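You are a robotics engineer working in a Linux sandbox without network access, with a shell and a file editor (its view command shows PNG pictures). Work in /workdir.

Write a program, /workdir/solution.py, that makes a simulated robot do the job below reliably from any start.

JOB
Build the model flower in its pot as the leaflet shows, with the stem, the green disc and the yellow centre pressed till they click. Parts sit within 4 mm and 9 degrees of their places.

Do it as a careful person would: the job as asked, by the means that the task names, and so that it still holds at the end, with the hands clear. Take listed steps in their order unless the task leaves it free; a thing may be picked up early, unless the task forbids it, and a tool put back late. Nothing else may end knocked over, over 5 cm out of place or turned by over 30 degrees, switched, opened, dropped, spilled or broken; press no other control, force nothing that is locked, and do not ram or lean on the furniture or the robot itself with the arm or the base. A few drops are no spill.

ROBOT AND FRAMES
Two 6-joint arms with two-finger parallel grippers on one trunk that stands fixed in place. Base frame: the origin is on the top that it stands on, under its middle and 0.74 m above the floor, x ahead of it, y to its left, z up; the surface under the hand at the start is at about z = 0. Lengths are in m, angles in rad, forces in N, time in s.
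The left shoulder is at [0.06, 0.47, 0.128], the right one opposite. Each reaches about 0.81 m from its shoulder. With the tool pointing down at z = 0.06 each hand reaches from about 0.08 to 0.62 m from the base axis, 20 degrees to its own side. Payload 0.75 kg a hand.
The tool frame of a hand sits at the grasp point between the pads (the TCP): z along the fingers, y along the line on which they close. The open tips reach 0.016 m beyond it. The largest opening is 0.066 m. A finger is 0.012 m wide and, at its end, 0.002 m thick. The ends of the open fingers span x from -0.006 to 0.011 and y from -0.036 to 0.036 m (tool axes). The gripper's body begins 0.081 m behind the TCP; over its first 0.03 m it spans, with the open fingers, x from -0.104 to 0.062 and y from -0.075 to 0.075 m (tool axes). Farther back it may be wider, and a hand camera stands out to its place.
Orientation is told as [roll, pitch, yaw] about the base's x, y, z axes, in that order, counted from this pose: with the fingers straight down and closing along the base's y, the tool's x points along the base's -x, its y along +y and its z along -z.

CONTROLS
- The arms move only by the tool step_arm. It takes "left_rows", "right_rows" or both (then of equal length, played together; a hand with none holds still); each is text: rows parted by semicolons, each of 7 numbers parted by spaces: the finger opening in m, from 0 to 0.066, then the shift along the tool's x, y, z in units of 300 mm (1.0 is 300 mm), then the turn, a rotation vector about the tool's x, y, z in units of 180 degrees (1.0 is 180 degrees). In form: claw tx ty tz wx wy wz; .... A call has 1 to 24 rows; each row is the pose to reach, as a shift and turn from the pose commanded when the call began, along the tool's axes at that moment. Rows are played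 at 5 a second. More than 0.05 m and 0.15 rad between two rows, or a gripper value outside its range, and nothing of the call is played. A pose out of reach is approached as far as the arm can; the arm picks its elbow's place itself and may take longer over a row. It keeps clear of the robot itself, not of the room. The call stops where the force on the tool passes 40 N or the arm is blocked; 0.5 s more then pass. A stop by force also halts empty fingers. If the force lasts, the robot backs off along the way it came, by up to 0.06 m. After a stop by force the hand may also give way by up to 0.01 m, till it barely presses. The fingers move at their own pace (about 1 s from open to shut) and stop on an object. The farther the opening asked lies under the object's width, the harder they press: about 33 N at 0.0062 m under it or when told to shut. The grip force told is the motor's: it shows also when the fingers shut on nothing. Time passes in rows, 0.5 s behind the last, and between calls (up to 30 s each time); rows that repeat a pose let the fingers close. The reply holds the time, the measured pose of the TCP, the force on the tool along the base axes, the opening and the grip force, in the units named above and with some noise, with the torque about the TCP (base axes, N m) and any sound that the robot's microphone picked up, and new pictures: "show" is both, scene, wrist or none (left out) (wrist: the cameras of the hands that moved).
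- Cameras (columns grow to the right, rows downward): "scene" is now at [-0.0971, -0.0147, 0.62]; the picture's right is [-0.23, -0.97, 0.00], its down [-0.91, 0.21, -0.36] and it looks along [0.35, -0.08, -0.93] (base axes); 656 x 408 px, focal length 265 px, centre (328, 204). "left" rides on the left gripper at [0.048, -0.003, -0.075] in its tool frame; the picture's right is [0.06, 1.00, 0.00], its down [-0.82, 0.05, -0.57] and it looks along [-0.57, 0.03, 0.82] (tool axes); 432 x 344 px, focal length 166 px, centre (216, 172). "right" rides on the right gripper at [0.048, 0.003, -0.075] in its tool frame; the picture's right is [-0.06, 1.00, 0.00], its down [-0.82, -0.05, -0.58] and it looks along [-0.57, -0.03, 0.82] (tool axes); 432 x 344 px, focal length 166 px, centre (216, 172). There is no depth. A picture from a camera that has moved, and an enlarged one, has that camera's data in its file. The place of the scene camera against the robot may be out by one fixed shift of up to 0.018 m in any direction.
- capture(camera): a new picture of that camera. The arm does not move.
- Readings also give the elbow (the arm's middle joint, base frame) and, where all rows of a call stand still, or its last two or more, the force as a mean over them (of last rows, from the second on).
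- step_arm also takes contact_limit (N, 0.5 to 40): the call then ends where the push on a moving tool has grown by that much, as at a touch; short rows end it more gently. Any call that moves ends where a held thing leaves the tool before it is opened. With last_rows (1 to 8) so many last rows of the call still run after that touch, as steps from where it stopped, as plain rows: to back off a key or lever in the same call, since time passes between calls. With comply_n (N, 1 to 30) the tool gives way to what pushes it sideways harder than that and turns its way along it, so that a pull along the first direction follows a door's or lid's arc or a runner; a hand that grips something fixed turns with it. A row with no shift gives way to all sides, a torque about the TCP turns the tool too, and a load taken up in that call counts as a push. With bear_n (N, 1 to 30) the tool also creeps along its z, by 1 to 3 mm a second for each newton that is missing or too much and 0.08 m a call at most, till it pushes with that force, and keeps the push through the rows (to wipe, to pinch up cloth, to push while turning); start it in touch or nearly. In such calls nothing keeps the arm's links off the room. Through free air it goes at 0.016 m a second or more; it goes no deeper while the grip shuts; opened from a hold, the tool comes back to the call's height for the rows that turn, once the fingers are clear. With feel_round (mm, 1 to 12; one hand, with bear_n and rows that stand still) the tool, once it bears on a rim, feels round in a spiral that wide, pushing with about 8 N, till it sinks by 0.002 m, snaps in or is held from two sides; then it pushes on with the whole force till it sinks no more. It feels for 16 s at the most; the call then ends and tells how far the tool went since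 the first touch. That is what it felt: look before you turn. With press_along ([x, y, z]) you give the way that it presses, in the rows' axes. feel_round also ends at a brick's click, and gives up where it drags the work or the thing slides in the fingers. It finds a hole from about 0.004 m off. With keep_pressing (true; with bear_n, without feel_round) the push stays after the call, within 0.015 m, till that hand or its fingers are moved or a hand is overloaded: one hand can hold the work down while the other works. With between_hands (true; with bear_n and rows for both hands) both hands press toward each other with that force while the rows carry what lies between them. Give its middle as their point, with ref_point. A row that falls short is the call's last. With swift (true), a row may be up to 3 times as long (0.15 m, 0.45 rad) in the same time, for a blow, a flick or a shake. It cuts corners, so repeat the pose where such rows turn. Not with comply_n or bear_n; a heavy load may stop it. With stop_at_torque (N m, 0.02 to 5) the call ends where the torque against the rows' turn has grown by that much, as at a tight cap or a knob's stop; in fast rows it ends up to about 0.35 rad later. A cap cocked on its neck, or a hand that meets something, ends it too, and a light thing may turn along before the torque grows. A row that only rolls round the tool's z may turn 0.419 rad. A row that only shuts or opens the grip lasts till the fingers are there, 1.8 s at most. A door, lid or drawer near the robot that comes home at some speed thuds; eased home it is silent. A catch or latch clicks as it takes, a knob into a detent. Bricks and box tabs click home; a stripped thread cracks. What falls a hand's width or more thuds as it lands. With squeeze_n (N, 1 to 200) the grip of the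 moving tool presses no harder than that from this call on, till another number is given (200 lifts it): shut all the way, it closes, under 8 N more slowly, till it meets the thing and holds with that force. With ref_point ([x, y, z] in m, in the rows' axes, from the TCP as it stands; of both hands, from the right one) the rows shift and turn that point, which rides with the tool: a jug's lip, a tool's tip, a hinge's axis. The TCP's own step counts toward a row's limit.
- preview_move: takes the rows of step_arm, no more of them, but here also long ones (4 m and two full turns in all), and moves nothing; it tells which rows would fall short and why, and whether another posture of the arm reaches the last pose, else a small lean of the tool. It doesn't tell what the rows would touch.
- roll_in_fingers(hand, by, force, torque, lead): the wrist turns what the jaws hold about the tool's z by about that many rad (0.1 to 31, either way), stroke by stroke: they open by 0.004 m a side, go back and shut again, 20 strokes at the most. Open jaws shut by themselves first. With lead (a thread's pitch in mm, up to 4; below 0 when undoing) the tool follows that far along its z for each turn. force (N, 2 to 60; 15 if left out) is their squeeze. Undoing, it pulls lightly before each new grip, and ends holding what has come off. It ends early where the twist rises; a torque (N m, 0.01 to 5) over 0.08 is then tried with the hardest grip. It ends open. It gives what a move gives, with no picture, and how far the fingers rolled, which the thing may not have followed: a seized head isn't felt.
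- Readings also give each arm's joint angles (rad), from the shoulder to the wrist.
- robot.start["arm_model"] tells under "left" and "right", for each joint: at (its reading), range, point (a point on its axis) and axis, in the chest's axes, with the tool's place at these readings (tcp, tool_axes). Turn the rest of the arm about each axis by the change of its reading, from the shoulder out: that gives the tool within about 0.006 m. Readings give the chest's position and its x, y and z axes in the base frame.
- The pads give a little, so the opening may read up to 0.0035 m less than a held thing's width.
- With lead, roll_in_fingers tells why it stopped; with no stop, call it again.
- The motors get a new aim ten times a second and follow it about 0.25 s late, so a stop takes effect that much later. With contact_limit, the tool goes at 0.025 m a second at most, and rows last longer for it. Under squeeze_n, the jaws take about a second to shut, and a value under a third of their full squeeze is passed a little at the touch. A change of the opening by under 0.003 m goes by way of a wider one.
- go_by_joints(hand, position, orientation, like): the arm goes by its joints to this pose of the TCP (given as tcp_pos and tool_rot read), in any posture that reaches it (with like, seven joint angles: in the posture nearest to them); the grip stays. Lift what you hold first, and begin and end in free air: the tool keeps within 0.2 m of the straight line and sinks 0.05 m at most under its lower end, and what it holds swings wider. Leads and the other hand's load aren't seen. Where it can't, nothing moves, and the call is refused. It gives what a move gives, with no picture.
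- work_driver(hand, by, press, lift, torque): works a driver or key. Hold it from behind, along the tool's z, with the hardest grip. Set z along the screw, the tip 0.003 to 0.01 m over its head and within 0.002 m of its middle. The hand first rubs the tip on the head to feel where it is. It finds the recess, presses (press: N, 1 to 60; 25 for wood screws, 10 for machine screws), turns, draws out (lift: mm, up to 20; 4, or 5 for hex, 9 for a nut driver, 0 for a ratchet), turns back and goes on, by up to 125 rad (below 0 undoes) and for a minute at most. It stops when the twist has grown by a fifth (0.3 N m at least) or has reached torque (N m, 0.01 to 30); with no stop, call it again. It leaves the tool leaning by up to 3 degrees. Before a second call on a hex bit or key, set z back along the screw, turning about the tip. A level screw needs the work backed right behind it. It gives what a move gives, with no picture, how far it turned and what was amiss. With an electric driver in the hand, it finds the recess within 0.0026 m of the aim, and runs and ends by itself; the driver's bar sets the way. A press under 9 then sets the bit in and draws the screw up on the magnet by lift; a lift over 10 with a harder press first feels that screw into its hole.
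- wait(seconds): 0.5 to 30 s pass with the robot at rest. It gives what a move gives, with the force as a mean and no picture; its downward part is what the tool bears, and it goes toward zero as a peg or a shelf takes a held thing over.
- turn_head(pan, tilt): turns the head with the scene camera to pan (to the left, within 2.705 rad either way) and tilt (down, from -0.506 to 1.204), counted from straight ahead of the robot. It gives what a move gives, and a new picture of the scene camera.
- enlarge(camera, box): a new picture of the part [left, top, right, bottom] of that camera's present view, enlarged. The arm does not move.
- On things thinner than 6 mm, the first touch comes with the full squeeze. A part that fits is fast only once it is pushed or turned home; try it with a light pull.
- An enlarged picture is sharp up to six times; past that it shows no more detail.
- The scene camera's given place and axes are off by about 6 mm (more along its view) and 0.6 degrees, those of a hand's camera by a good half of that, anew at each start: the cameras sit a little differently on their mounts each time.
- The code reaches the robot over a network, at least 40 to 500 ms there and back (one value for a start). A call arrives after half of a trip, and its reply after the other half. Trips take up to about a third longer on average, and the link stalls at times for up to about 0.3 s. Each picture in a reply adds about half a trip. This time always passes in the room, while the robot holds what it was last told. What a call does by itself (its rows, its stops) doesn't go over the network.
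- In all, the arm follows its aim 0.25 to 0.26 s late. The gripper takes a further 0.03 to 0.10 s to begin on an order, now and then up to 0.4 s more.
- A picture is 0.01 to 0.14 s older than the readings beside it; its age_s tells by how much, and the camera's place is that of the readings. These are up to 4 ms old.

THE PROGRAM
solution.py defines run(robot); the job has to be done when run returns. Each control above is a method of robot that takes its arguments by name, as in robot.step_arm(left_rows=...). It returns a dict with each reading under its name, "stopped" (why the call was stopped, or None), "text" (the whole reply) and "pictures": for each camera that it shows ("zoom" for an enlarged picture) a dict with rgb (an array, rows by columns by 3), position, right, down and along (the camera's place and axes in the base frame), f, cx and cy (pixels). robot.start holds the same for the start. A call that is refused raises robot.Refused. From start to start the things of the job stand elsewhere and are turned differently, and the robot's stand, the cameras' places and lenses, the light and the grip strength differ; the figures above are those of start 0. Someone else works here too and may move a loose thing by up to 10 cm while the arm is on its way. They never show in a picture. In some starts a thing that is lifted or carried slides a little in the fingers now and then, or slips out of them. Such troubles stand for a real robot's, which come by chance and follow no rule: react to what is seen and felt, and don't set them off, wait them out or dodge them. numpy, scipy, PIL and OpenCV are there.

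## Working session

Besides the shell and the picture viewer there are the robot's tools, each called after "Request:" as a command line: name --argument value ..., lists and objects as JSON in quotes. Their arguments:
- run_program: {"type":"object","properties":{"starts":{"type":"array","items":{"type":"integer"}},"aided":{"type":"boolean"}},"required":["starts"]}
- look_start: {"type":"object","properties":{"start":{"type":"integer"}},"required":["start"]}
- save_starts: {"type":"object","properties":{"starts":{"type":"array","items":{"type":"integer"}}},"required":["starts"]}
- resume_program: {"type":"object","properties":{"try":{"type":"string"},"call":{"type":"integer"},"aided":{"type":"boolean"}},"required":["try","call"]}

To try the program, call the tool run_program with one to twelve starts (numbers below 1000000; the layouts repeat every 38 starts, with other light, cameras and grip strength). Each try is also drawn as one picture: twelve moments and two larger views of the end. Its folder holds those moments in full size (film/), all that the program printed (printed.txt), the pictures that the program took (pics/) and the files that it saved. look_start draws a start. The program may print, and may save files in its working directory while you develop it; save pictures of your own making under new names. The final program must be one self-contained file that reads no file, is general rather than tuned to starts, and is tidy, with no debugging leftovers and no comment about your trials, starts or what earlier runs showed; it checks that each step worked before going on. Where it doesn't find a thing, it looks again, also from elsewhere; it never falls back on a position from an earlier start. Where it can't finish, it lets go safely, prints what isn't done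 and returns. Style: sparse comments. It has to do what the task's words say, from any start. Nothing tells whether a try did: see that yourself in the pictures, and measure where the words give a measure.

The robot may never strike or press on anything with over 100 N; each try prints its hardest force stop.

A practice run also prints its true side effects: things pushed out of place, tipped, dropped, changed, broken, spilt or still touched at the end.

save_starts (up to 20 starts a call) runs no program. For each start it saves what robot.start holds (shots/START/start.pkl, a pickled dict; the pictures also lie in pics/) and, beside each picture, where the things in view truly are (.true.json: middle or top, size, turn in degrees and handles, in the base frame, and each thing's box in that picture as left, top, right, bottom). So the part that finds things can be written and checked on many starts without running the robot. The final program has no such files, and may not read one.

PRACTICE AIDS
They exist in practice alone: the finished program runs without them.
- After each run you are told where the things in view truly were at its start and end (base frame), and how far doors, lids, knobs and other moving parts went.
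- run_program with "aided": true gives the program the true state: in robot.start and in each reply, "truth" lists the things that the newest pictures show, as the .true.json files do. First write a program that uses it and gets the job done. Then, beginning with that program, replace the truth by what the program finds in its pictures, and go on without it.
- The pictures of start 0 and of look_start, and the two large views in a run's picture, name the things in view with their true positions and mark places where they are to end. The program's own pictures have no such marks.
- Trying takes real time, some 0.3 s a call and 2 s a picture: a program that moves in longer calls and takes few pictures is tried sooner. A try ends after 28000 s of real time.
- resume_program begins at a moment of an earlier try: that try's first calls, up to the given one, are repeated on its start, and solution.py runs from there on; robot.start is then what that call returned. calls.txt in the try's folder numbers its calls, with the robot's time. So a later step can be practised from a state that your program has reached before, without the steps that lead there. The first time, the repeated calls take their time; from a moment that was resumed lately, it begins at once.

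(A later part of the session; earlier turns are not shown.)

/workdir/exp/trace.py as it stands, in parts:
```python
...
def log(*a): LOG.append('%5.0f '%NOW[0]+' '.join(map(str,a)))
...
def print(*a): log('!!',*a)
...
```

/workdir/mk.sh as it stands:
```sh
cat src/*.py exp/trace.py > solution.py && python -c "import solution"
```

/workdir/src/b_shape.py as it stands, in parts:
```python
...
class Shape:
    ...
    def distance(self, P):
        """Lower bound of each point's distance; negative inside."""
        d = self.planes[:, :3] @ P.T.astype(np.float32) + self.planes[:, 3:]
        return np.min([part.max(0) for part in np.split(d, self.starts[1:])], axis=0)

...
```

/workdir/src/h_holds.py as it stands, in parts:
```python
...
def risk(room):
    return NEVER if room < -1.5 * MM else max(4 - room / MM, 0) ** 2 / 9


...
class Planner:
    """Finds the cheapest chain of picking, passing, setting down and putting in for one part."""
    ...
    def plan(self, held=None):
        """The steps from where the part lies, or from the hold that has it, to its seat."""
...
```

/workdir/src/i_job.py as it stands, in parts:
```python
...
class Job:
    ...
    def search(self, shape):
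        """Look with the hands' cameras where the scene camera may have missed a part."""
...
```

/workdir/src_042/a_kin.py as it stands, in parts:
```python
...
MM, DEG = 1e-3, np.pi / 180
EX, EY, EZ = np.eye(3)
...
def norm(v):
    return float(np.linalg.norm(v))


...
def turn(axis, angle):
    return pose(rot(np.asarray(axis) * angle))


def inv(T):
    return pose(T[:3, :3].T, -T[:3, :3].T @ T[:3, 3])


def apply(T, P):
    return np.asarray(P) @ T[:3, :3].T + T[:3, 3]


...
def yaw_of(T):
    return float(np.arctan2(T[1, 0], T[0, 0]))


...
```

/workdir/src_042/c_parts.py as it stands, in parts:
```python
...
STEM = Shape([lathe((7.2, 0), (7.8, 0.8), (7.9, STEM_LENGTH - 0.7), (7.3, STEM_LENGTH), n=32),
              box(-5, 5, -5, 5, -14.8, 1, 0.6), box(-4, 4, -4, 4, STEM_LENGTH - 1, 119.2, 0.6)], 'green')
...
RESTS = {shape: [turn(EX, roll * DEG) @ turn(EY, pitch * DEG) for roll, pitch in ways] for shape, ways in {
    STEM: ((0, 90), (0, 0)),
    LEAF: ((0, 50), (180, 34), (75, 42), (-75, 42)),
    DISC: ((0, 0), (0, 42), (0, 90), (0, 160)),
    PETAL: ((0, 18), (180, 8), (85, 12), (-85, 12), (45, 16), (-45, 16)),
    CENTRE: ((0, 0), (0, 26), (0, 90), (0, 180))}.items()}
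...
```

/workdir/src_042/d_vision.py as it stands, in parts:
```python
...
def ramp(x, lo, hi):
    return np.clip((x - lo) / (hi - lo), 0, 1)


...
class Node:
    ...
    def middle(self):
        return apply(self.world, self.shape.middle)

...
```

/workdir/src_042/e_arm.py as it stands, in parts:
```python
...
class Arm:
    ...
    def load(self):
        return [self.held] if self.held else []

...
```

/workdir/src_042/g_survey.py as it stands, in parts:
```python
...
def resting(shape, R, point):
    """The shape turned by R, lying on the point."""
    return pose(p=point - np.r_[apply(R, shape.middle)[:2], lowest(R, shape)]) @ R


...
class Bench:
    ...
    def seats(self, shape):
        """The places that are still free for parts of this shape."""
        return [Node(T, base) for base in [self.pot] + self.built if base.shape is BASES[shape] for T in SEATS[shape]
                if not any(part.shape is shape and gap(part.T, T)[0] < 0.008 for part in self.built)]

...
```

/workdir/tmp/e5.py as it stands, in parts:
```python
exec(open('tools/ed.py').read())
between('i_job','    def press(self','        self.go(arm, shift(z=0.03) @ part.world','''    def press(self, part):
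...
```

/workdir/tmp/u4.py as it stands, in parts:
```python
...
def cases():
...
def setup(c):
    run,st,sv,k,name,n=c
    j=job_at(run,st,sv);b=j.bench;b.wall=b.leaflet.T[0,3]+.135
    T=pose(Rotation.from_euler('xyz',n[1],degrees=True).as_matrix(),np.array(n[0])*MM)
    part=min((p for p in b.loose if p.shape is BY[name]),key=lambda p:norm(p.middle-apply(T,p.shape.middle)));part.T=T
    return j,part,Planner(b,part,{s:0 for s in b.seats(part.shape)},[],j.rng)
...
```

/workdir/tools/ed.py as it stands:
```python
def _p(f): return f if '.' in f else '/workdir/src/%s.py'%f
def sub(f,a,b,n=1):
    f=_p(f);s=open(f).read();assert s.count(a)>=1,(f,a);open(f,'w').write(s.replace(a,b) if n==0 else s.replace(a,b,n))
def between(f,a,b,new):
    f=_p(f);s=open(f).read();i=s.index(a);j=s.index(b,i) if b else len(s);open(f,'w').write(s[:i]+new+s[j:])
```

```bash
cd /workdir && python3 - <<'E'
exec(open('tools/ed.py').read())
sub('h_holds',"max(4 - room / MM, 0) ** 2 / 9","max(4 - room / MM, 0) ** 2 / 9 + 2.5 * ramp(room / MM, 0.6, -0.2)")
E
export OMP_NUM_THREADS=1 OPENBLAS_NUM_THREADS=1; python3 tmp/u4.py new2 | cut -c1-100; python3 - <<'E'
import pickle
A=pickle.load(open('/workdir/tmp/u4_new.pkl','rb'));B=pickle.load(open('/workdir/tmp/u4_new2.pkl','rb'))
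d=[(a,b) for a,b in zip(A,B) if a[1]!=b[1]]
print(len(d),'changed')
for a,b in d: print(a[0][:2],a[0][3:5],a[1],'%.1f =>'%a[2],b[1],'%.1f'%b[2])
print('neg room',[(b[0][1],b[0][3],b[1],round(b[2],1)) for b in B if b[2]<0])
E
```

```text
688 none [] err [(('040', 3046, 154, 155, 'petal', [[310.2, 52.8, 5.5], [178.9, -8.1, 46.8]]), "ERR 
16 changed
('043', 3105) (12, 'leaf') pick r:blade/34:7- insert r:blade/34:7- -0.4 => pick r:blade/34:-8- insert r:blade/34:-8- 1.2
('042', 3114) (24, 'leaf') pick l:root/6:140+ pass r:blade/34:-23- insert r:blade/34:-23- 19.4 => pick l:root/6:-180+ pass r:blade/34:-68+ rest l:blade/34:-8- insert l:blade/34:-8- 14.5
('042', 3113) (157, 'petal') pick l:blade/26:-171+ pass r:root/9:28+ insert r:root/9:28+ -1.1 => pick l:root/5:-180+ pass r:blade/26:-56+ rest r:root/9:20- insert r:root/9:20- 5.4
('042', 3107) (11, 'leaf') pick r:root/10:-45- pass l:blade/4:52- insert l:blade/4:52- 4.9 => pick r:root/10:-45- rest r:blade/34:-8- insert r:blade/34:-8- 4.9
('042', 3102) (13, 'leaf') pick r:root/10:-75+ pass l:blade/4:52- insert l:blade/4:52- 4.6 => pick r:root/10:-75+ rest l:blade/34:7- insert l:blade/34:7- 4.6
('041', 3092) (148, 'petal') pick r:root/11:10+ insert r:root/9:10+ 0.8 => pick r:root/11:28- insert r:root/9:28- 2.0
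('041', 3090) (135, 'petal') pick r:root/9:10+ insert r:root/9:10+ 1.5 => pick r:blade/26:-26+ rest r:root/9:20- insert r:root/9:20- 2.3
('041', 3089) (151, 'petal') pick l:root/9:36- insert l:root/9:36- 0.3 => pick l:blade/26:-11- rest l:root/9:28- insert l:root/9:28- 0.7
('041', 3085) (24, 'leaf') pick l:blade/34:-23- insert l:blade/34:-23- 7.2 => pick l:root/10:-45- rest r:blade/34:-8- insert r:blade/34:-8- 17.5
('041', 3085) (129, 'petal') pick r:root/9:-20- insert r:root/9:-20- -0.2 => pick r:blade/26:-41- rest r:root/9:-30+ insert r:root/9:-30+ 1.8
('041', 3078) (137, 'petal') pick r:root/9:-50+ insert r:root/9:-50+ -0.1 => pick r:blade/26:-26+ rest r:root/9:-50+ insert r:root/9:-50+ 1.9
('040', 3062) (109, 'petal') pick r:root/9:10+ insert r:root/9:10+ 0.6 => pick r:root/9:20+ insert r:root/9:20+ 0.7
('040', 3059) (147, 'petal') pick l:blade/26:34- rest r:root/9:-10- insert r:root/9:-10- 1.9 => pick l:blade/26:34- rest l:root/9:-50+ rest r:root/9:10- insert r:root/9:10- 1.9
('039', 3034) (124, 'petal') pick l:root/9:28- insert l:root/9:28- 2.0 => pick l:root/9:-20+ rest r:root/9:-10+ insert r:root/9:-10+ 9.4
('039', 3032) (27, 'leaf') pick r:root/10:-45+ rest r:blade/34:7- insert r:blade/34:7- 17.4 => pick r:root/10:-45+ rest r:blade/34:-8- insert r:blade/34:-8- 17.4
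('038', 2057) (156, 'petal') pick l:margin/3:90- pass r:blade/3:79- pass l:root/9:10- insert l:root/9:10- 1.3 => pick l:margin/3:90- pass r:root/9:-50+ rest l:root/9:20- insert l:root/9:20- 1.0
neg room [(3112, 148, 'pick l:root/9:28- insert l:root/9:28-', np.float64(-1.1)), (3107, 77, 'pick r:root/9:20+ insert r:root/9:20+', np.float64(-0.1)), (3092, 117, 'pick r:root/9:10- insert r:root/9:10-', np.float64(-0.4)), (3075, 154, 'pick l:blade/26:-171- pass r:root/9:20+ insert r:root/9:20+', np.float64(-0.9)), (3046, 122, 'pick r:blade/26:149- pass l:root/9:20- insert l:root/9:20-', np.float64(-0.2)), (3046, 138, 'pick r:blade/26:-171+ pass l:root/9:20- insert l:root/9:20-', np.float64(-0.5)), (2032, 98, 'pick r:blade/26:-171+ pass l:root/9:-50+ insert l:root/9:-50+', np.float64(-1.2)), (68, 154, 'pick r:blade/26:149+ pass l:root/9:20- insert l:root/9:20-', np.float64(-0.6)), (2082, 153, 'pick r:blade/26:149- pass l:root/9:20- insert l:root/9:20-', np.float64(-0.7)), (2045, 161, 'pick r:blade/26:169- pass l:root/9:28- insert l:root/9:28-', np.float64(-1.2))]
```

```bash
cd /workdir && python3 - <<'E'
import glob,re,collections,numpy as np
R=[]
for f in sorted(glob.glob('runs/03[2-9]_start*/log.txt')+glob.glob('runs/04*_start*/log.txt')):
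    cur=None;L=open(f).readlines()
    for i,l in enumerate(L):
        m=re.match(r'\s*(\d+) take (\w+) (\S+)',l)
        if m: cur=m;miss=[0,0,0]
        m=re.search(r'aim [\d./]+ \[([-\d. ]+)\]',l)
        if m: miss=[float(x) for x in m[1].split()]
        m=re.match(r'\s*(\d+)\s+gripped ([\d.]+)',l)
        if m and cur:
            out='ok'
            for k in L[i+1:]:
                if 'Setback' in k: out=k.split('Setback: ')[1][:70].strip();out='LEFT' if 'held thing' in out or 'slipped' in out else out;break
                if 'survey' in k or ' take ' in k: break
            R.append((np.linalg.norm(miss),f[5:8],f.split('start')[1].split('/')[0],m[1],cur[2],cur[3],miss,m[2],out))
for r in sorted(R):
    if 2<r[0]<6: print(*r[1:])
print('slips')
print(collections.Counter((r[4],r[5].split(':')[1]) for r in R if r[-1]=='LEFT'),len(R))
print(collections.Counter(re.sub('left|right','',r[-1])[:40] for r in R))
E
```

```text
040 3065 250 leaf r:blade/34:-8- [1.9, -0.2, -0.6] 32.4 ok
040 3061 1211 centre r:rim/46:25- [1.5, 1.0, 0.9] 45.0 ok
040 3076 420 petal l:root/9:10- [-1.2, -1.5, -0.7] 8.6 ok
042 3101 363 petal l:root/9:10- [-1.7, 0.1, -1.2] 8.5 ok
040 3075 1122 petal l:blade/26:-171+ [-1.0, 0.9, -1.6] 33.2 the left hand missed the petal.
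042 3113 1071 petal r:root/9:-20- [-0.8, 0.4, -1.9] 8.5 ok
042 3112 1257 centre l:rim/46:40+ [1.2, -0.9, 1.5] 45.1 ok
042 3109 265 leaf r:blade/34:-8- [1.9, 0.4, 0.9] 32.5 ok
042 3095 372 leaf r:blade/34:-8- [1.5, -0.3, 1.5] 32.7 ok
037 2016 468 petal l:root/9:-40+ [1.6, 0.6, 1.3] 8.6 ok
041 3079 1296 petal r:root/9:10- [1.6, 0.0, 1.5] 10.6 ok
040 3075 320 leaf r:root/11:20- [0.9, 0.4, -2.0] 26.3 the right hand missed the leaf.
041 3082 754 petal l:root/9:10+ [0.4, -0.9, -2.0] 8.7 ok
038 2093 989 petal l:root/11:10+ [0.3, 0.8, -2.1] 15.0 the left hand missed the petal.
040 3066 303 disc r:peg/9:40+ [-1.4, 1.0, -1.5] 7.5 ok
042 3105 1047 petal l:root/9:-0- [0.9, 0.9, 1.9] 9.2 ok
040 3046 1038 petal l:blade/23:169- [0.3, -0.6, -2.2] 25.5 ok
037 2045 280 leaf r:blade/34:-8- [2.3, -0.2, 0.2] 32.6 ok
041 3092 276 leaf r:blade/34:-23- [-0.7, 1.3, -1.8] 32.9 ok
040 3046 904 petal r:blade/26:-171+ [-0.1, -0.9, -2.2] 25.4 ok
039 3032 769 petal r:margin/3:85- [0.5, 2.0, -1.2] 2.5 ok
040 3051 195 leaf r:blade/34:-8- [1.1, -1.7, 1.3] 32.9 ok
037 2033 1297 centre l:rim/46:25+ [2.0, 0.6, 1.2] 45.1 ok
038 2082 986 petal r:blade/26:149+ [-1.3, -0.5, -2.0] 26.5 ok
038 68 1109 petal r:blade/26:149+ [-1.6, -1.4, -1.2] 26.5 ok
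038 2080 64 stem l:middle/16:45- [1.5, -0.7, -1.8] 14.3 ok
041 3086 249 leaf l:blade/34:-8- [-2.2, 0.1, -1.1] 32.7 ok
041 3086 409 petal l:root/9:-30- [-1.7, 0.6, -1.7] 8.6 ok
039 3015 635 petal l:root/9:-0- [1.5, -2.0, 0.3] 9.3 ok
041 3086 884 petal l:margin/3:95- [2.1, 0.4, -1.5] 2.9 ok
040 3077 382 leaf r:blade/34:-8- [-1.1, -1.8, -1.8] 32.8 ok
042 3112 1144 petal l:root/9:28- [0.3, 0.1, -2.8] 8.6 ok
039 3012 384 disc r:peg/9:40- [2.8, -0.4, 0.2] 7.4 ok
043 3105 627 leaf r:blade/34:-8- [2.2, -0.8, 1.7] 32.8 ok
039 3032 930 petal l:root/9:20- [2.0, -0.6, 2.2] 9.2 ok
038 1001 122 leaf l:blade/34:-8- [-1.6, -0.0, -2.8] 32.8 ok
039 3012 298 leaf r:blade/34:7- [-2.9, -1.4, -0.2] 33.0 ok
039 3017 263 leaf r:blade/34:-8- [3.1, -0.5, 1.2] 32.6 ok
038 2046 257 leaf r:blade/34:-8- [2.8, -0.6, 2.1] 32.6 ok
037 2033 698 petal l:root/9:-40+ [0.8, 0.8, 3.4] 11.1 the petal sticks.
037 2045 868 petal l:root/9:-50+ [1.6, -0.4, 3.3] 9.4 ok
039 3034 66 stem r:middle/16:45+ [-3.1, 0.1, 2.0] 14.0 ok
041 3089 908 petal r:root/9:-20+ [-2.8, 0.2, -2.5] 8.5 ok
042 3113 1156 petal l:blade/26:-171+ [-1.6, 0.3, -3.5] 26.0 ok
040 3011 726 petal r:root/9:-40- [-0.8, 0.6, -3.8] 8.2 ok
038 1001 952 petal l:root/11:-40+ [-1.9, 1.0, -3.4] 0.0 LEFT
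040 3077 546 petal l:root/9:-30+ [2.0, -1.5, 3.2] 9.0 ok
040 3061 180 leaf r:blade/34:7+ [3.3, 1.1, 2.2] 32.9 ok
038 2057 1122 petal l:blade/24:-41- [-1.1, -1.8, -3.6] 29.2 the left hand missed the petal.
043 3105 195 leaf r:blade/34:-8- [0.2, -1.6, -3.9] 32.7 LEFT
043 3051 182 leaf r:blade/34:-8- [2.1, 2.0, 3.1] 32.6 ok
039 3007 957 petal r:root/9:20+ [-0.2, 0.2, -4.3] 8.4 ok
039 3015 356 leaf l:blade/34:-8+ [0.4, -2.0, -3.9] 32.5 ok
039 3034 885 petal l:root/11:-40- [-0.1, -0.5, -4.9] 8.9 ok
038 68 1071 petal r:blade/21:-41- [-0.7, -1.2, -4.9] 27.6 the right hand missed the petal.
039 3017 904 petal r:root/9:-0+ [-3.6, 2.5, -3.2] 11.1 ok
038 2082 946 petal r:blade/21:-41- [-2.5, -2.3, -4.3] 26.9 the right hand missed the petal.
037 2052 903 petal r:root/9:-50+ [0.6, 1.3, -5.5] 8.4 ok
040 3077 794 petal r:root/9:-30+ [2.3, 0.6, 5.3] 8.8 ok
slips
Counter({('petal', 'root/9'): 3, ('leaf', 'root/10'): 2, ('leaf', 'blade/34'): 2, ('petal', 'root/11'): 1, ('disc', 'peg/9'): 1, ('petal', 'blade/23'): 1}) 983
Counter({'ok': 942, 'LEFT': 10, 'the  hand cannot get at the leaf.': 7, 'the  hand cannot get at the petal.': 5, 'the  hand missed the petal.': 5, 'the  hand missed the leaf.': 4, 'the disc is not where it was.': 2, 'the  arm fell short.': 1, 'the petal sticks.': 1, 'the  arm stopped in row 5 ( hand): the f': 1, 'cannot see the stem over its place.': 1, 'the  arm stopped in row 7 ( hand): the f': 1, 'the centre is not where it was.': 1, 'the leaf is not where it was.': 1, 'the  arm cannot reach.': 1})
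```

```bash
cd /workdir && sh mk.sh && cat > tmp/u5.py <<'E'
import sys
src=open('/workdir/tmp/u4.py').read().split("if __name__")[0];exec(src)
def two(a):
    c,seed=a;rng=np.random.default_rng(seed)
    try: j,part,P=setup(c)
    except ValueError: return None
    b=j.bench;sh=part.shape
    if sh is STEM: return None
    others=[n for n in b.things if n is not part]+[n for a in b.arms for n in a.base]
    m0=part.middle
    for _ in range(50):
        ang=rng.uniform(0,7);p=m0+rng.uniform(.04,.1)*np.array([np.cos(ang),np.sin(ang),0])
        for z in (0,.006):
            p[2]=z;T=resting(sh,turn(EZ,yaw_of(part.T)+rng.normal(0,.4))@RESTS[sh][0],p);D=apply(T,sh.dots)
            if min(n.shape.distance(apply(inv(n.world),D)).min() for n in others)>-.0003 and D[:,0].max()<b.wall: break
        else: continue
        break
    else: return None
    part.T=T;P=Planner(b,part,{s:0 for s in b.seats(sh)},[],j.rng)
    try: r=' '.join(x.kind for x in P.plan())
    except Trouble: r='NONE'
    return c[1],c[4],np.round(part.middle*1e3).astype(int).tolist(),int(yaw_of(T)/DEG),np.round(b.pot.middle[:2]*1e3).astype(int).tolist(),len(b.built),round(b.wall,2),r
if __name__=='__main__':
    C=list(cases())
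    with mp.Pool(2) as p: R=[r for r in p.map(two,[(c,i) for i,c in enumerate(C)],4) if r]
    print(len(R),collections.Counter(r[-1] for r in R))
    for r in R:
        if r[-1]=='NONE' or 'aside' in r[-1]: print(r)
E
export OMP_NUM_THREADS=1 OPENBLAS_NUM_THREADS=1; python3 tmp/u5.py
```

```text
646 Counter({'pick insert': 506, 'pick rest insert': 125, 'pick pass insert': 11, 'NONE': 4})
(3082, 'centre', [79, 21, 11], -138, [209, 18], 12, np.float64(0.59), 'NONE')
(3061, 'centre', [288, -68, 11], -115, [203, -63], 12, np.float64(0.64), 'NONE')
(2032, 'petal', [408, -34, 3], 71, [357, -84], 10, np.float64(0.68), 'NONE')
(2018, 'petal', [149, 4, 9], 90, [209, 18], 5, np.float64(0.59), 'NONE')
```

Request:
run_program --starts '[3143,3134,3151,3150,3123,3122,3146,3121,3135,3152,3145,3127]' --aided true

```text
start 3143: the program ran to its end; ended at 1224 s after 935 calls; force stops 0; side effects: none; picture: runs/044_start3143/film.png
truly, at the start (base frame, m): weighted flower pot middle [0.312, -0.063, 0.033], turned -81.0 degrees; model petal middle [0.335, 0.103, 0.009], turned -5.0 degrees; model petal middle [0.215, 0.37, 0.003], turned 127.0 degrees; model petal middle [0.459, 0.349, 0.003], turned 91.0 degrees; model petal middle [0.322, 0.044, 0.008], turned 89.0 degrees; model petal middle [0.445, -0.096, 0.003], turned 11.0 degrees; model petal middle [0.297, -0.187, 0.006], turned 91.0 degrees; model petal middle [0.37, -0.298, 0.009], turned -158.0 degrees; model petal middle [0.444, -0.166, 0.003], turned -59.0 degrees; model leaf middle [0.5, 0.22, 0.008], turned -20.0 degrees; model leaf middle [0.453, -0.425, 0.005], turned -94.0 degrees; model stem middle [0.402, 0.107, 0.075], turned -92.0 degrees; slotted blossom disc middle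 [0.257, -0.443, 0.019], turned 88.0 degrees; yellow flower centre middle [0.315, 0.365, 0.011], turned 73.0 degrees; stem parts board middle [0.344, 0.169, 0.012], turned -92.0 degrees; blossom parts board middle [0.319, -0.315, 0.012], turned -97.0 degrees
truly, at the end (base frame, m): weighted flower pot middle [0.312, -0.063, 0.033], turned -82.0 degrees; model petal middle [0.32, -0.114, 0.2], turned -81.0 degrees; model petal middle [0.354, -0.093, 0.2], turned -37.0 degrees; model petal middle [0.305, -0.012, 0.2], turned 98.0 degrees; model petal middle [0.363, -0.055, 0.2], turned 8.0 degrees; model petal middle [0.261, -0.07, 0.2], turned -172.0 degrees; model petal middle [0.343, -0.022, 0.2], turned 54.0 degrees; model petal middle [0.282, -0.105, 0.2], turned -127.0 degrees; model petal middle [0.271, -0.032, 0.2], turned 144.0 degrees; model leaf middle [0.303, -0.001, 0.091], turned 98.0 degrees; model leaf middle [0.322, -0.125, 0.091], turned -82.0 degrees; model stem middle [0.312, -0.063, 0.117], turned -82.0 degrees; slotted blossom disc middle [0.312, -0.063, 0.19], turned 98.0 degrees; yellow flower centre middle [0.312, -0.063, 0.211], turned 174.0 degrees; blossom parts board middle [0.319, -0.315, 0.012], turned -97.0 degrees; stem parts board middle [0.344, 0.169, 0.012], turned -92.0 degrees
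 1223 !! The flower is built.

start 3134: the program ran to its end; ended at 1194 s after 826 calls; force stops 0; side effects: none; picture: runs/044_start3134/film.png
truly, at the start (base frame, m): weighted flower pot middle [0.357, -0.084, 0.033], turned -120.0 degrees; model petal middle [0.13, 0.022, 0.003], turned 155.0 degrees; model petal middle [0.118, 0.343, 0.003], turned -155.0 degrees; model petal middle [0.39, 0.047, 0.008], turned 54.0 degrees; model petal middle [0.353, 0.237, 0.009], turned -168.0 degrees; model petal middle [0.123, -0.168, 0.008], turned -23.0 degrees; model petal middle [0.374, -0.358, 0.011], turned -1.0 degrees; model petal middle [0.116, -0.326, 0.007], turned -177.0 degrees; model petal middle [0.315, -0.446, 0.003], turned -170.0 degrees; model leaf middle [0.21, 0.027, 0.009], turned 128.0 degrees; model leaf middle [0.333, -0.242, 0.011], turned -179.0 degrees; model stem middle [0.34, 0.115, 0.075], turned -90.0 degrees; slotted blossom disc middle [0.208, -0.457, 0.019], turned 16.0 degrees; yellow flower centre middle [0.232, 0.125, 0.017], turned -33.0 degrees; blossom parts board middle [0.28, -0.295, 0.012], turned -90.0 degrees; stem parts board middle [0.28, 0.175, 0.012], turned -90.0 degrees
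truly, at the end (base frame, m): weighted flower pot middle [0.357, -0.084, 0.033], turned -120.0 degrees; model petal middle [0.382, -0.039, 0.2], turned 60.0 degrees; model petal middle [0.307, -0.097, 0.2], turned -165.0 degrees; model petal middle [0.312, -0.057, 0.2], turned 150.0 degrees; model petal middle [0.369, -0.134, 0.2], turned -75.0 degrees; model petal middle [0.331, -0.129, 0.2], turned -120.0 degrees; model petal middle [0.343, -0.034, 0.2], turned 105.0 degrees; model petal middle [0.401, -0.11, 0.2], turned -30.0 degrees; model petal middle [0.406, -0.07, 0.2], turned 15.0 degrees; model leaf middle [0.388, -0.029, 0.091], turned 60.0 degrees; model leaf middle [0.325, -0.138, 0.091], turned -120.0 degrees; model stem middle [0.357, -0.084, 0.117], turned 147.0 degrees; slotted blossom disc middle [0.357, -0.084, 0.19], turned 150.0 degrees; yellow flower centre middle [0.357, -0.084, 0.211], turned -35.0 degrees; blossom parts board middle [0.28, -0.295, 0.012], turned -90.0 degrees; stem parts board middle [0.28, 0.175, 0.012], turned -90.0 degrees
 1192 !! The flower is built.

start 3151: the program ran to its end; ended at 1375 s after 776 calls; force stops 0; side effects: none; picture: runs/044_start3151/film.png
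truly, at the start (base frame, m): weighted flower pot middle [0.245, -0.019, 0.033], turned -136.0 degrees; model petal middle [0.305, 0.35, 0.006], turned 96.0 degrees; model petal middle [0.237, 0.196, 0.009], turned -82.0 degrees; model petal middle [0.417, 0.323, 0.007], turned 91.0 degrees; model petal middle [0.356, 0.215, 0.009], turned -150.0 degrees; model petal middle [0.237, -0.442, 0.003], turned -53.0 degrees; model petal middle [0.055, -0.148, 0.003], turned 99.0 degrees; model petal middle [0.125, -0.309, 0.008], turned -136.0 degrees; model petal middle [0.344, -0.371, 0.005], turned 170.0 degrees; model leaf middle [0.214, 0.301, 0.011], turned 59.0 degrees; model leaf middle [0.406, -0.257, 0.01], turned 115.0 degrees; model stem middle [0.344, 0.156, 0.075], turned -83.0 degrees; slotted blossom disc middle [0.298, -0.226, 0.025], turned -134.0 degrees; yellow flower centre middle [0.375, 0.028, 0.011], turned -108.0 degrees; stem parts board middle [0.277, 0.207, 0.012], turned -83.0 degrees; model flower leaflet middle [0.545, -0.048, 0.133], turned -93.0 degrees
truly, at the end (base frame, m): weighted flower pot middle [0.245, -0.02, 0.033], turned -137.0 degrees; model petal middle [0.243, -0.071, 0.2], turned -92.0 degrees; model petal middle [0.279, -0.058, 0.2], turned -47.0 degrees; model petal middle [0.193, -0.018, 0.2], turned 178.0 degrees; model petal middle [0.21, 0.018, 0.2], turned 133.0 degrees; model petal middle [0.207, -0.055, 0.2], turned -137.0 degrees; model petal middle [0.247, 0.032, 0.2], turned 88.0 degrees; model petal middle [0.282, 0.016, 0.2], turned 43.0 degrees; model petal middle [0.296, -0.022, 0.2], turned -2.0 degrees; model leaf middle [0.29, 0.023, 0.091], turned 43.0 degrees; model leaf middle [0.199, -0.063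, 0.091], turned -137.0 degrees; model stem middle [0.245, -0.02, 0.117], turned 43.0 degrees; slotted blossom disc middle [0.245, -0.02, 0.19], turned -137.0 degrees; yellow flower centre middle [0.245, -0.02, 0.211], turned -36.0 degrees; blossom parts board middle [0.277, -0.244, 0.012], turned -90.0 degrees; stem parts board middle [0.277, 0.207, 0.012], turned -83.0 degrees
 1371 !! The flower is built.

start 3150: the program ran to its end; ended at 1482 s after 827 calls; force stops 0; side effects: none; picture: runs/044_start3150/film.png
truly, at the start (base frame, m): weighted flower pot middle [0.314, -0.051, 0.033], turned 88.0 degrees; model petal middle [0.156, 0.196, 0.003], turned 22.0 degrees; model petal middle [0.313, 0.2, 0.009], turned -21.0 degrees; model petal middle [0.266, 0.271, 0.009], turned 10.0 degrees; model petal middle [0.449, 0.011, 0.003], turned -103.0 degrees; model petal middle [0.329, -0.501, 0.003], turned 33.0 degrees; model petal middle [0.457, -0.327, 0.009], turned -34.0 degrees; model petal middle [0.312, -0.151, 0.003], turned -5.0 degrees; model petal middle [0.225, -0.44, 0.008], turned 98.0 degrees; model leaf middle [0.407, 0.327, 0.008], turned 89.0 degrees; model leaf middle [0.098, -0.176, 0.005], turned -97.0 degrees; model stem middle [0.39, 0.115, 0.075], turned -90.0 degrees; slotted blossom disc middle [0.291, -0.246, 0.025], turned 2.0 degrees; yellow flower centre middle [0.425, 0.209, 0.017], turned -133.0 degrees; stem parts board middle [0.33, 0.175, 0.012], turned -90.0 degrees; blossom parts board middle [0.33, -0.295, 0.012], turned -90.0 degrees
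truly, at the end (base frame, m): weighted flower pot middle [0.314, -0.051, 0.033], turned 89.0 degrees; model petal middle [0.28, -0.013, 0.2], turned 133.0 degrees; model petal middle [0.35, -0.088, 0.2], turned -47.0 degrees; model petal middle [0.263, -0.049, 0.2], turned 178.0 degrees; model petal middle [0.312, -0.102, 0.2], turned -92.0 degrees; model petal middle [0.316, 0.001, 0.2], turned 88.0 degrees; model petal middle [0.277, -0.086, 0.2], turned -137.0 degrees; model petal middle [0.366, -0.053, 0.2], turned -2.0 degrees; model petal middle [0.352, -0.015, 0.2], turned 43.0 degrees; model leaf middle [0.316, 0.012, 0.091], turned 89.0 degrees; model leaf middle [0.313, -0.113, 0.091], turned -91.0 degrees; model stem middle [0.314, -0.051, 0.117], turned -93.0 degrees; slotted blossom disc middle [0.314, -0.051, 0.19], turned -2.0 degrees; yellow flower centre middle [0.314, -0.051, 0.211], turned -46.0 degrees; blossom parts board middle [0.33, -0.295, 0.012], turned -90.0 degrees; stem parts board middle [0.33, 0.175, 0.012], turned -90.0 degrees
 1479 !! The flower is built.

start 3123: the program ran to its end; ended at 1131 s after 732 calls; force stops 0; side effects: none; picture: runs/044_start3123/film.png
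truly, at the start (base frame, m): weighted flower pot middle [0.288, -0.042, 0.033], turned -107.0 degrees; model petal middle [0.361, 0.26, 0.009], turned -25.0 degrees; model petal middle [0.226, 0.263, 0.009], turned -4.0 degrees; model petal middle [0.282, 0.139, 0.009], turned 12.0 degrees; model petal middle [0.201, 0.069, 0.009], turned 7.0 degrees; model petal middle [0.411, -0.116, 0.003], turned 155.0 degrees; model petal middle [0.129, -0.19, 0.003], turned 34.0 degrees; model petal middle [0.362, -0.287, 0.009], turned 45.0 degrees; model petal middle [0.295, -0.378, 0.009], turned -39.0 degrees; model leaf middle [0.337, 0.368, 0.005], turned -177.0 degrees; model leaf middle [0.446, -0.505, 0.005], turned -69.0 degrees; model stem middle [0.35, 0.106, 0.075], turned -90.0 degrees; slotted blossom disc middle [0.422, -0.195, 0.025], turned -99.0 degrees; yellow flower centre middle [0.405, 0.174, 0.017], turned 64.0 degrees; stem parts board middle [0.29, 0.167, 0.012], turned -90.0 degrees; model flower leaflet middle [0.591, -0.032, 0.133], turned -94.0 degrees
truly, at the end (base frame, m): weighted flower pot middle [0.288, -0.042, 0.033], turned -108.0 degrees; model petal middle [0.312, -0.087, 0.2], turned -62.0 degrees; model petal middle [0.273, -0.091, 0.2], turned -107.0 degrees; model petal middle [0.264, 0.004, 0.2], turned 118.0 degrees; model petal middle [0.337, -0.057, 0.2], turned -17.0 degrees; model petal middle [0.243, -0.067, 0.2], turned -152.0 degrees; model petal middle [0.333, -0.018, 0.2], turned 28.0 degrees; model petal middle [0.304, 0.007, 0.2], turned 73.0 degrees; model petal middle [0.239, -0.026, 0.2], turned 163.0 degrees; model leaf middle [0.307, 0.018, 0.091], turned 72.0 degrees; model leaf middle [0.269, -0.102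, 0.091], turned -108.0 degrees; model stem middle [0.288, -0.042, 0.117], turned -107.0 degrees; slotted blossom disc middle [0.288, -0.042, 0.19], turned -107.0 degrees; yellow flower centre middle [0.288, -0.042, 0.211], turned -12.0 degrees; blossom parts board middle [0.33, -0.295, 0.012], turned -90.0 degrees
 1129 !! The flower is built.

start 3122: the program ran to its end; ended at 1127 s after 793 calls; force stops 0; side effects: none; picture: runs/044_start3122/film.png
truly, at the start (base frame, m): weighted flower pot middle [0.252, 0.006, 0.033], turned -94.0 degrees; model petal middle [0.146, 0.143, 0.006], turned -124.0 degrees; model petal middle [0.101, 0.253, 0.011], turned 22.0 degrees; model petal middle [0.198, 0.231, 0.009], turned -63.0 degrees; model petal middle [0.263, 0.436, 0.003], turned -33.0 degrees; model petal middle [0.359, -0.232, 0.007], turned -81.0 degrees; model petal middle [0.313, -0.368, 0.003], turned -75.0 degrees; model petal middle [0.139, 0.003, 0.003], turned -34.0 degrees; model petal middle [0.089, -0.347, 0.003], turned 103.0 degrees; model leaf middle [0.315, 0.096, 0.005], turned -147.0 degrees; model leaf middle [0.058, -0.157, 0.008], turned 29.0 degrees; model stem middle [0.29, 0.215, 0.075], turned -90.0 degrees; slotted blossom disc middle [0.321, -0.115, 0.025], turned 105.0 degrees; yellow flower centre middle [0.3, 0.3, 0.017], turned -54.0 degrees; model flower leaflet middle [0.501, 0.067, 0.133], turned -90.0 degrees; blossom parts board middle [0.204, -0.19, 0.012], turned -92.0 degrees
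truly, at the end (base frame, m): weighted flower pot middle [0.252, 0.006, 0.033], turned -94.0 degrees; model petal middle [0.213, -0.028, 0.2], turned -140.0 degrees; model petal middle [0.303, 0.003, 0.2], turned -4.0 degrees; model petal middle [0.285, -0.033, 0.2], turned -49.0 degrees; model petal middle [0.247, -0.045, 0.2], turned -94.0 degrees; model petal middle [0.2, 0.01, 0.2], turned 175.0 degrees; model petal middle [0.256, 0.058, 0.2], turned 86.0 degrees; model petal middle [0.291, 0.04, 0.2], turned 40.0 degrees; model petal middle [0.219, 0.046, 0.2], turned 131.0 degrees; model leaf middle [0.256, 0.069, 0.091], turned 86.0 degrees; model leaf middle [0.248, -0.056, 0.091], turned -94.0 degrees; model stem middle [0.252, 0.006, 0.117], turned 86.0 degrees; slotted blossom disc middle [0.252, 0.006, 0.19], turned -4.0 degrees; yellow flower centre middle [0.252, 0.006, 0.211], turned -96.0 degrees; stem parts board middle [0.23, 0.275, 0.012], turned -90.0 degrees; blossom parts board middle [0.203, -0.19, 0.012], turned -92.0 degrees
 1125 !! The flower is built.

start 3146: the program ran to its end; ended at 1094 s after 842 calls; force stops 0; side effects: none; picture: runs/044_start3146/film.png
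truly, at the start (base frame, m): weighted flower pot middle [0.248, 0.014, 0.033], turned -42.0 degrees; model petal middle [0.287, 0.237, 0.009], turned 86.0 degrees; model petal middle [0.371, -0.046, 0.003], turned 12.0 degrees; model petal middle [0.253, 0.426, 0.003], turned -87.0 degrees; model petal middle [0.391, 0.041, 0.003], turned 173.0 degrees; model petal middle [0.358, -0.373, 0.008], turned -149.0 degrees; model petal middle [0.212, -0.164, 0.016], turned -28.0 degrees; model petal middle [0.258, -0.293, 0.009], turned -76.0 degrees; model petal middle [0.283, -0.103, 0.008], turned -87.0 degrees; model leaf middle [0.018, 0.177, 0.005], turned 146.0 degrees; model leaf middle [0.062, -0.257, 0.005], turned 107.0 degrees; model stem middle [0.34, 0.165, 0.075], turned -90.0 degrees; slotted blossom disc middle [0.348, -0.22, 0.025], turned 12.0 degrees; yellow flower centre middle [0.454, 0.273, 0.011], turned 175.0 degrees; model flower leaflet middle [0.555, -0.016, 0.133], turned -88.0 degrees; blossom parts board middle [0.28, -0.245, 0.012], turned -90.0 degrees
truly, at the end (base frame, m): weighted flower pot middle [0.248, 0.014, 0.033], turned -42.0 degrees; model petal middle [0.214, -0.025, 0.2], turned -131.0 degrees; model petal middle [0.196, 0.011, 0.2], turned -177.0 degrees; model petal middle [0.286, -0.02, 0.2], turned -41.0 degrees; model petal middle [0.209, 0.049, 0.2], turned 138.0 degrees; model petal middle [0.245, 0.066, 0.2], turned 93.0 degrees; model petal middle [0.299, 0.017, 0.2], turned 3.0 degrees; model petal middle [0.282, 0.053, 0.2], turned 48.0 degrees; model petal middle [0.251, -0.037, 0.2], turned -87.0 degrees; model leaf middle [0.201, 0.056, 0.091], turned 138.0 degrees; model leaf middle [0.294, -0.027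, 0.091], turned -42.0 degrees; model stem middle [0.248, 0.014, 0.117], turned 47.0 degrees; slotted blossom disc middle [0.248, 0.014, 0.19], turned -132.0 degrees; yellow flower centre middle [0.248, 0.014, 0.211], turned 107.0 degrees; blossom parts board middle [0.28, -0.245, 0.012], turned -90.0 degrees; stem parts board middle [0.28, 0.225, 0.012], turned -90.0 degrees
 1093 !! The flower is built.

start 3121: the program ran to its end; ended at 1233 s after 855 calls; force stops 0; side effects: none; picture: runs/044_start3121/film.png
truly, at the start (base frame, m): weighted flower pot middle [0.31, 0.04, 0.033], turned -93.0 degrees; model petal middle [0.226, 0.34, 0.014], turned 156.0 degrees; model petal middle [0.156, 0.19, 0.003], turned -28.0 degrees; model petal middle [0.334, 0.244, 0.009], turned -79.0 degrees; model petal middle [0.358, 0.143, 0.006], turned -78.0 degrees; model petal middle [0.317, -0.331, 0.003], turned -31.0 degrees; model petal middle [0.54, -0.307, 0.003], turned 101.0 degrees; model petal middle [0.213, -0.125, 0.013], turned -163.0 degrees; model petal middle [0.241, -0.047, 0.003], turned -170.0 degrees; model leaf middle [0.507, 0.23, 0.014], turned 58.0 degrees; model leaf middle [0.447, -0.009, 0.005], turned 91.0 degrees; model stem middle [0.385, 0.21, 0.075], turned -85.0 degrees; slotted blossom disc middle [0.427, -0.129, 0.025], turned 38.0 degrees; yellow flower centre middle [0.249, 0.458, 0.011], turned 142.0 degrees; stem parts board middle [0.32, 0.264, 0.012], turned -85.0 degrees; blossom parts board middle [0.33, -0.195, 0.012], turned -90.0 degrees
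truly, at the end (base frame, m): weighted flower pot middle [0.31, 0.04, 0.033], turned -94.0 degrees; model petal middle [0.258, 0.043, 0.2], turned 177.0 degrees; model petal middle [0.345, 0.002, 0.2], turned -48.0 degrees; model petal middle [0.361, 0.037, 0.2], turned -3.0 degrees; model petal middle [0.272, 0.005, 0.2], turned -138.0 degrees; model petal middle [0.348, 0.075, 0.2], turned 42.0 degrees; model petal middle [0.313, 0.092, 0.2], turned 87.0 degrees; model petal middle [0.307, -0.011, 0.2], turned -93.0 degrees; model petal middle [0.276, 0.079, 0.2], turned 132.0 degrees; model leaf middle [0.306, -0.022, 0.091], turned -94.0 degrees; model leaf middle [0.314, 0.103, 0.091], turned 86.0 degrees; model stem middle [0.31, 0.04, 0.117], turned 89.0 degrees; slotted blossom disc middle [0.31, 0.04, 0.19], turned 87.0 degrees; yellow flower centre middle [0.31, 0.04, 0.211], turned -73.0 degrees; stem parts board middle [0.32, 0.264, 0.012], turned -85.0 degrees; blossom parts board middle [0.33, -0.196, 0.012], turned -90.0 degrees
 1231 !! The flower is built.

start 3135: the program ran to its end; ended at 1099 s after 824 calls; force stops 0; side effects: none; picture: runs/044_start3135/film.png
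truly, at the start (base frame, m): weighted flower pot middle [0.246, -0.037, 0.033], turned 69.0 degrees; model petal middle [0.372, 0.116, 0.003], turned 19.0 degrees; model petal middle [0.051, 0.246, 0.003], turned -82.0 degrees; model petal middle [0.142, 0.187, 0.012], turned 46.0 degrees; model petal middle [0.291, 0.118, 0.006], turned -53.0 degrees; model petal middle [0.489, -0.232, 0.003], turned 163.0 degrees; model petal middle [0.376, -0.147, 0.01], turned 89.0 degrees; model petal middle [0.349, -0.024, 0.003], turned 69.0 degrees; model petal middle [0.287, -0.459, 0.003], turned -60.0 degrees; model leaf middle [0.279, 0.367, 0.008], turned 160.0 degrees; model leaf middle [0.125, -0.321, 0.005], turned -93.0 degrees; model stem middle [0.332, 0.187, 0.075], turned -83.0 degrees; slotted blossom disc middle [0.213, -0.324, 0.026], turned 79.0 degrees; yellow flower centre middle [0.405, 0.276, 0.013], turned -85.0 degrees; blossom parts board middle [0.286, -0.236, 0.012], turned -90.0 degrees; stem parts board middle [0.266, 0.24, 0.012], turned -83.0 degrees
truly, at the end (base frame, m): weighted flower pot middle [0.247, -0.037, 0.033], turned 69.0 degrees; model petal middle [0.267, -0.084, 0.2], turned -67.0 degrees; model petal middle [0.199, -0.018, 0.2], turned 158.0 degrees; model petal middle [0.226, 0.01, 0.2], turned 113.0 degrees; model petal middle [0.294, -0.056, 0.2], turned -22.0 degrees; model petal middle [0.228, -0.085, 0.2], turned -112.0 degrees; model petal middle [0.294, -0.016, 0.2], turned 23.0 degrees; model petal middle [0.199, -0.057, 0.2], turned -157.0 degrees; model petal middle [0.265, 0.011, 0.2], turned 68.0 degrees; model leaf middle [0.224, -0.096, 0.091], turned -111.0 degrees; model leaf middle [0.269, 0.021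, 0.091], turned 69.0 degrees; model stem middle [0.247, -0.037, 0.117], turned 68.0 degrees; slotted blossom disc middle [0.247, -0.037, 0.19], turned 68.0 degrees; yellow flower centre middle [0.247, -0.037, 0.211], turned -161.0 degrees; blossom parts board middle [0.286, -0.236, 0.012], turned -90.0 degrees; stem parts board middle [0.266, 0.24, 0.012], turned -83.0 degrees
 1097 !! The flower is built.

start 3152: the program ran to its end; ended at 1089 s after 824 calls; force stops 0; side effects: none; picture: runs/044_start3152/film.png
truly, at the start (base frame, m): weighted flower pot middle [0.299, 0.02, 0.033], turned 53.0 degrees; model petal middle [0.114, 0.125, 0.003], turned -23.0 degrees; model petal middle [0.346, 0.128, 0.003], turned 17.0 degrees; model petal middle [0.219, 0.434, 0.003], turned 39.0 degrees; model petal middle [0.262, 0.121, 0.003], turned -178.0 degrees; model petal middle [0.161, -0.105, 0.006], turned -149.0 degrees; model petal middle [0.215, -0.387, 0.003], turned -75.0 degrees; model petal middle [0.217, -0.221, 0.012], turned 95.0 degrees; model petal middle [0.403, -0.383, 0.003], turned 70.0 degrees; model leaf middle [0.299, 0.256, 0.02], turned 147.0 degrees; model leaf middle [0.333, -0.239, 0.015], turned 75.0 degrees; model stem middle [0.39, 0.215, 0.075], turned -90.0 degrees; slotted blossom disc middle [0.391, -0.124, 0.025], turned -155.0 degrees; yellow flower centre middle [0.136, 0.31, 0.011], turned 140.0 degrees; blossom parts board middle [0.303, -0.186, 0.012], turned -89.0 degrees; stem parts board middle [0.33, 0.275, 0.012], turned -90.0 degrees
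truly, at the end (base frame, m): weighted flower pot middle [0.299, 0.02, 0.033], turned 54.0 degrees; model petal middle [0.307, -0.031, 0.2], turned -81.0 degrees; model petal middle [0.34, -0.011, 0.2], turned -36.0 degrees; model petal middle [0.257, 0.051, 0.2], turned 144.0 degrees; model petal middle [0.291, 0.071, 0.2], turned 99.0 degrees; model petal middle [0.248, 0.012, 0.2], turned -171.0 degrees; model petal middle [0.35, 0.028, 0.2], turned 9.0 degrees; model petal middle [0.268, -0.022, 0.2], turned -126.0 degrees; model petal middle [0.329, 0.062, 0.2], turned 54.0 degrees; model leaf middle [0.336, 0.07, 0.091], turned 54.0 degrees; model leaf middle [0.261, -0.03, 0.091], turned -126.0 degrees; model stem middle [0.299, 0.02, 0.117], turned 55.0 degrees; slotted blossom disc middle [0.299, 0.02, 0.19], turned -126.0 degrees; yellow flower centre middle [0.299, 0.02, 0.211], turned -13.0 degrees; stem parts board middle [0.33, 0.275, 0.012], turned -90.0 degrees; blossom parts board middle [0.303, -0.186, 0.012], turned -89.0 degrees
 1088 !! The flower is built.

start 3145: the program ran to its end; ended at 1142 s after 893 calls; force stops 0; side effects: none; picture: runs/044_start3145/film.png
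truly, at the start (base frame, m): weighted flower pot middle [0.283, -0.085, 0.033], turned -171.0 degrees; model petal middle [0.345, 0.312, 0.003], turned -175.0 degrees; model petal middle [0.16, 0.3, 0.003], turned -83.0 degrees; model petal middle [0.125, 0.107, 0.003], turned 76.0 degrees; model petal middle [0.318, 0.027, 0.003], turned 179.0 degrees; model petal middle [0.441, -0.256, 0.007], turned -51.0 degrees; model petal middle [0.422, -0.098, 0.003], turned -59.0 degrees; model petal middle [0.331, -0.322, 0.009], turned -162.0 degrees; model petal middle [0.184, -0.35, 0.006], turned -164.0 degrees; model leaf middle [0.481, 0.252, 0.008], turned -8.0 degrees; model leaf middle [0.184, -0.271, 0.009], turned -178.0 degrees; model stem middle [0.386, 0.103, 0.075], turned -87.0 degrees; slotted blossom disc middle [0.293, -0.419, 0.026], turned -89.0 degrees; yellow flower centre middle [0.404, 0.191, 0.017], turned 15.0 degrees; stem parts board middle [0.323, 0.16, 0.012], turned -87.0 degrees; blossom parts board middle [0.317, -0.318, 0.012], turned -80.0 degrees
truly, at the end (base frame, m): weighted flower pot middle [0.283, -0.085, 0.033], turned -171.0 degrees; model petal middle [0.291, -0.136, 0.2], turned -81.0 degrees; model petal middle [0.275, -0.034, 0.2], turned 99.0 degrees; model petal middle [0.314, -0.044, 0.2], turned 54.0 degrees; model petal middle [0.325, -0.115, 0.2], turned -36.0 degrees; model petal middle [0.334, -0.077, 0.2], turned 9.0 degrees; model petal middle [0.252, -0.127, 0.2], turned -126.0 degrees; model petal middle [0.232, -0.094, 0.2], turned -171.0 degrees; model petal middle [0.241, -0.055, 0.2], turned 144.0 degrees; model leaf middle [0.221, -0.095, 0.091], turned -171.0 degrees; model leaf middle [0.345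, -0.076, 0.091], turned 9.0 degrees; model stem middle [0.283, -0.085, 0.117], turned -170.0 degrees; slotted blossom disc middle [0.283, -0.085, 0.19], turned 9.0 degrees; yellow flower centre middle [0.283, -0.085, 0.211], turned 84.0 degrees; blossom parts board middle [0.317, -0.318, 0.012], turned -80.0 degrees
 1140 !! The flower is built.

start 3127: the program ran to its end; ended at 1533 s after 998 calls; force stops 0; side effects: none; picture: runs/044_start3127/film.png
truly, at the start (base frame, m): weighted flower pot middle [0.342, -0.033, 0.033], turned -174.0 degrees; model petal middle [0.292, 0.221, 0.009], turned 134.0 degrees; model petal middle [0.312, 0.367, 0.003], turned 104.0 degrees; model petal middle [0.405, 0.031, 0.007], turned -160.0 degrees; model petal middle [0.084, 0.044, 0.003], turned 68.0 degrees; model petal middle [0.332, -0.173, 0.006], turned 67.0 degrees; model petal middle [0.402, -0.336, 0.017], turned -131.0 degrees; model petal middle [0.246, -0.285, 0.011], turned 14.0 degrees; model petal middle [0.222, -0.206, 0.012], turned 91.0 degrees; model leaf middle [0.199, 0.27, 0.008], turned -61.0 degrees; model leaf middle [0.376, -0.508, 0.005], turned -24.0 degrees; model stem middle [0.39, 0.115, 0.075], turned -90.0 degrees; slotted blossom disc middle [0.504, -0.345, 0.019], turned 52.0 degrees; yellow flower centre middle [0.22, 0.01, 0.011], turned -178.0 degrees; blossom parts board middle [0.352, -0.294, 0.012], turned -90.0 degrees; stem parts board middle [0.33, 0.175, 0.012], turned -90.0 degrees
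truly, at the end (base frame, m): weighted flower pot middle [0.342, -0.033, 0.033], turned -174.0 degrees; model petal middle [0.347, -0.084, 0.2], turned -84.0 degrees; model petal middle [0.382, -0.065, 0.2], turned -39.0 degrees; model petal middle [0.31, -0.073, 0.2], turned -129.0 degrees; model petal middle [0.302, 0.0, 0.2], turned 141.0 degrees; model petal middle [0.393, -0.028, 0.2], turned 6.0 degrees; model petal middle [0.29, -0.038, 0.2], turned -174.0 degrees; model petal middle [0.374, 0.008, 0.2], turned 51.0 degrees; model petal middle [0.336, 0.018, 0.2], turned 96.0 degrees; model leaf middle [0.279, -0.039, 0.091], turned -174.0 degrees; model leaf middle [0.404, -0.026, 0.091], turned 6.0 degrees; model stem middle [0.342, -0.033, 0.117], turned -85.0 degrees; slotted blossom disc middle [0.342, -0.033, 0.19], turned 96.0 degrees; yellow flower centre middle [0.342, -0.033, 0.211], turned -111.0 degrees; blossom parts board middle [0.352, -0.294, 0.012], turned -90.0 degrees; stem parts board middle [0.33, 0.175, 0.012], turned -90.0 degrees
 1530 !! The flower is built.
```

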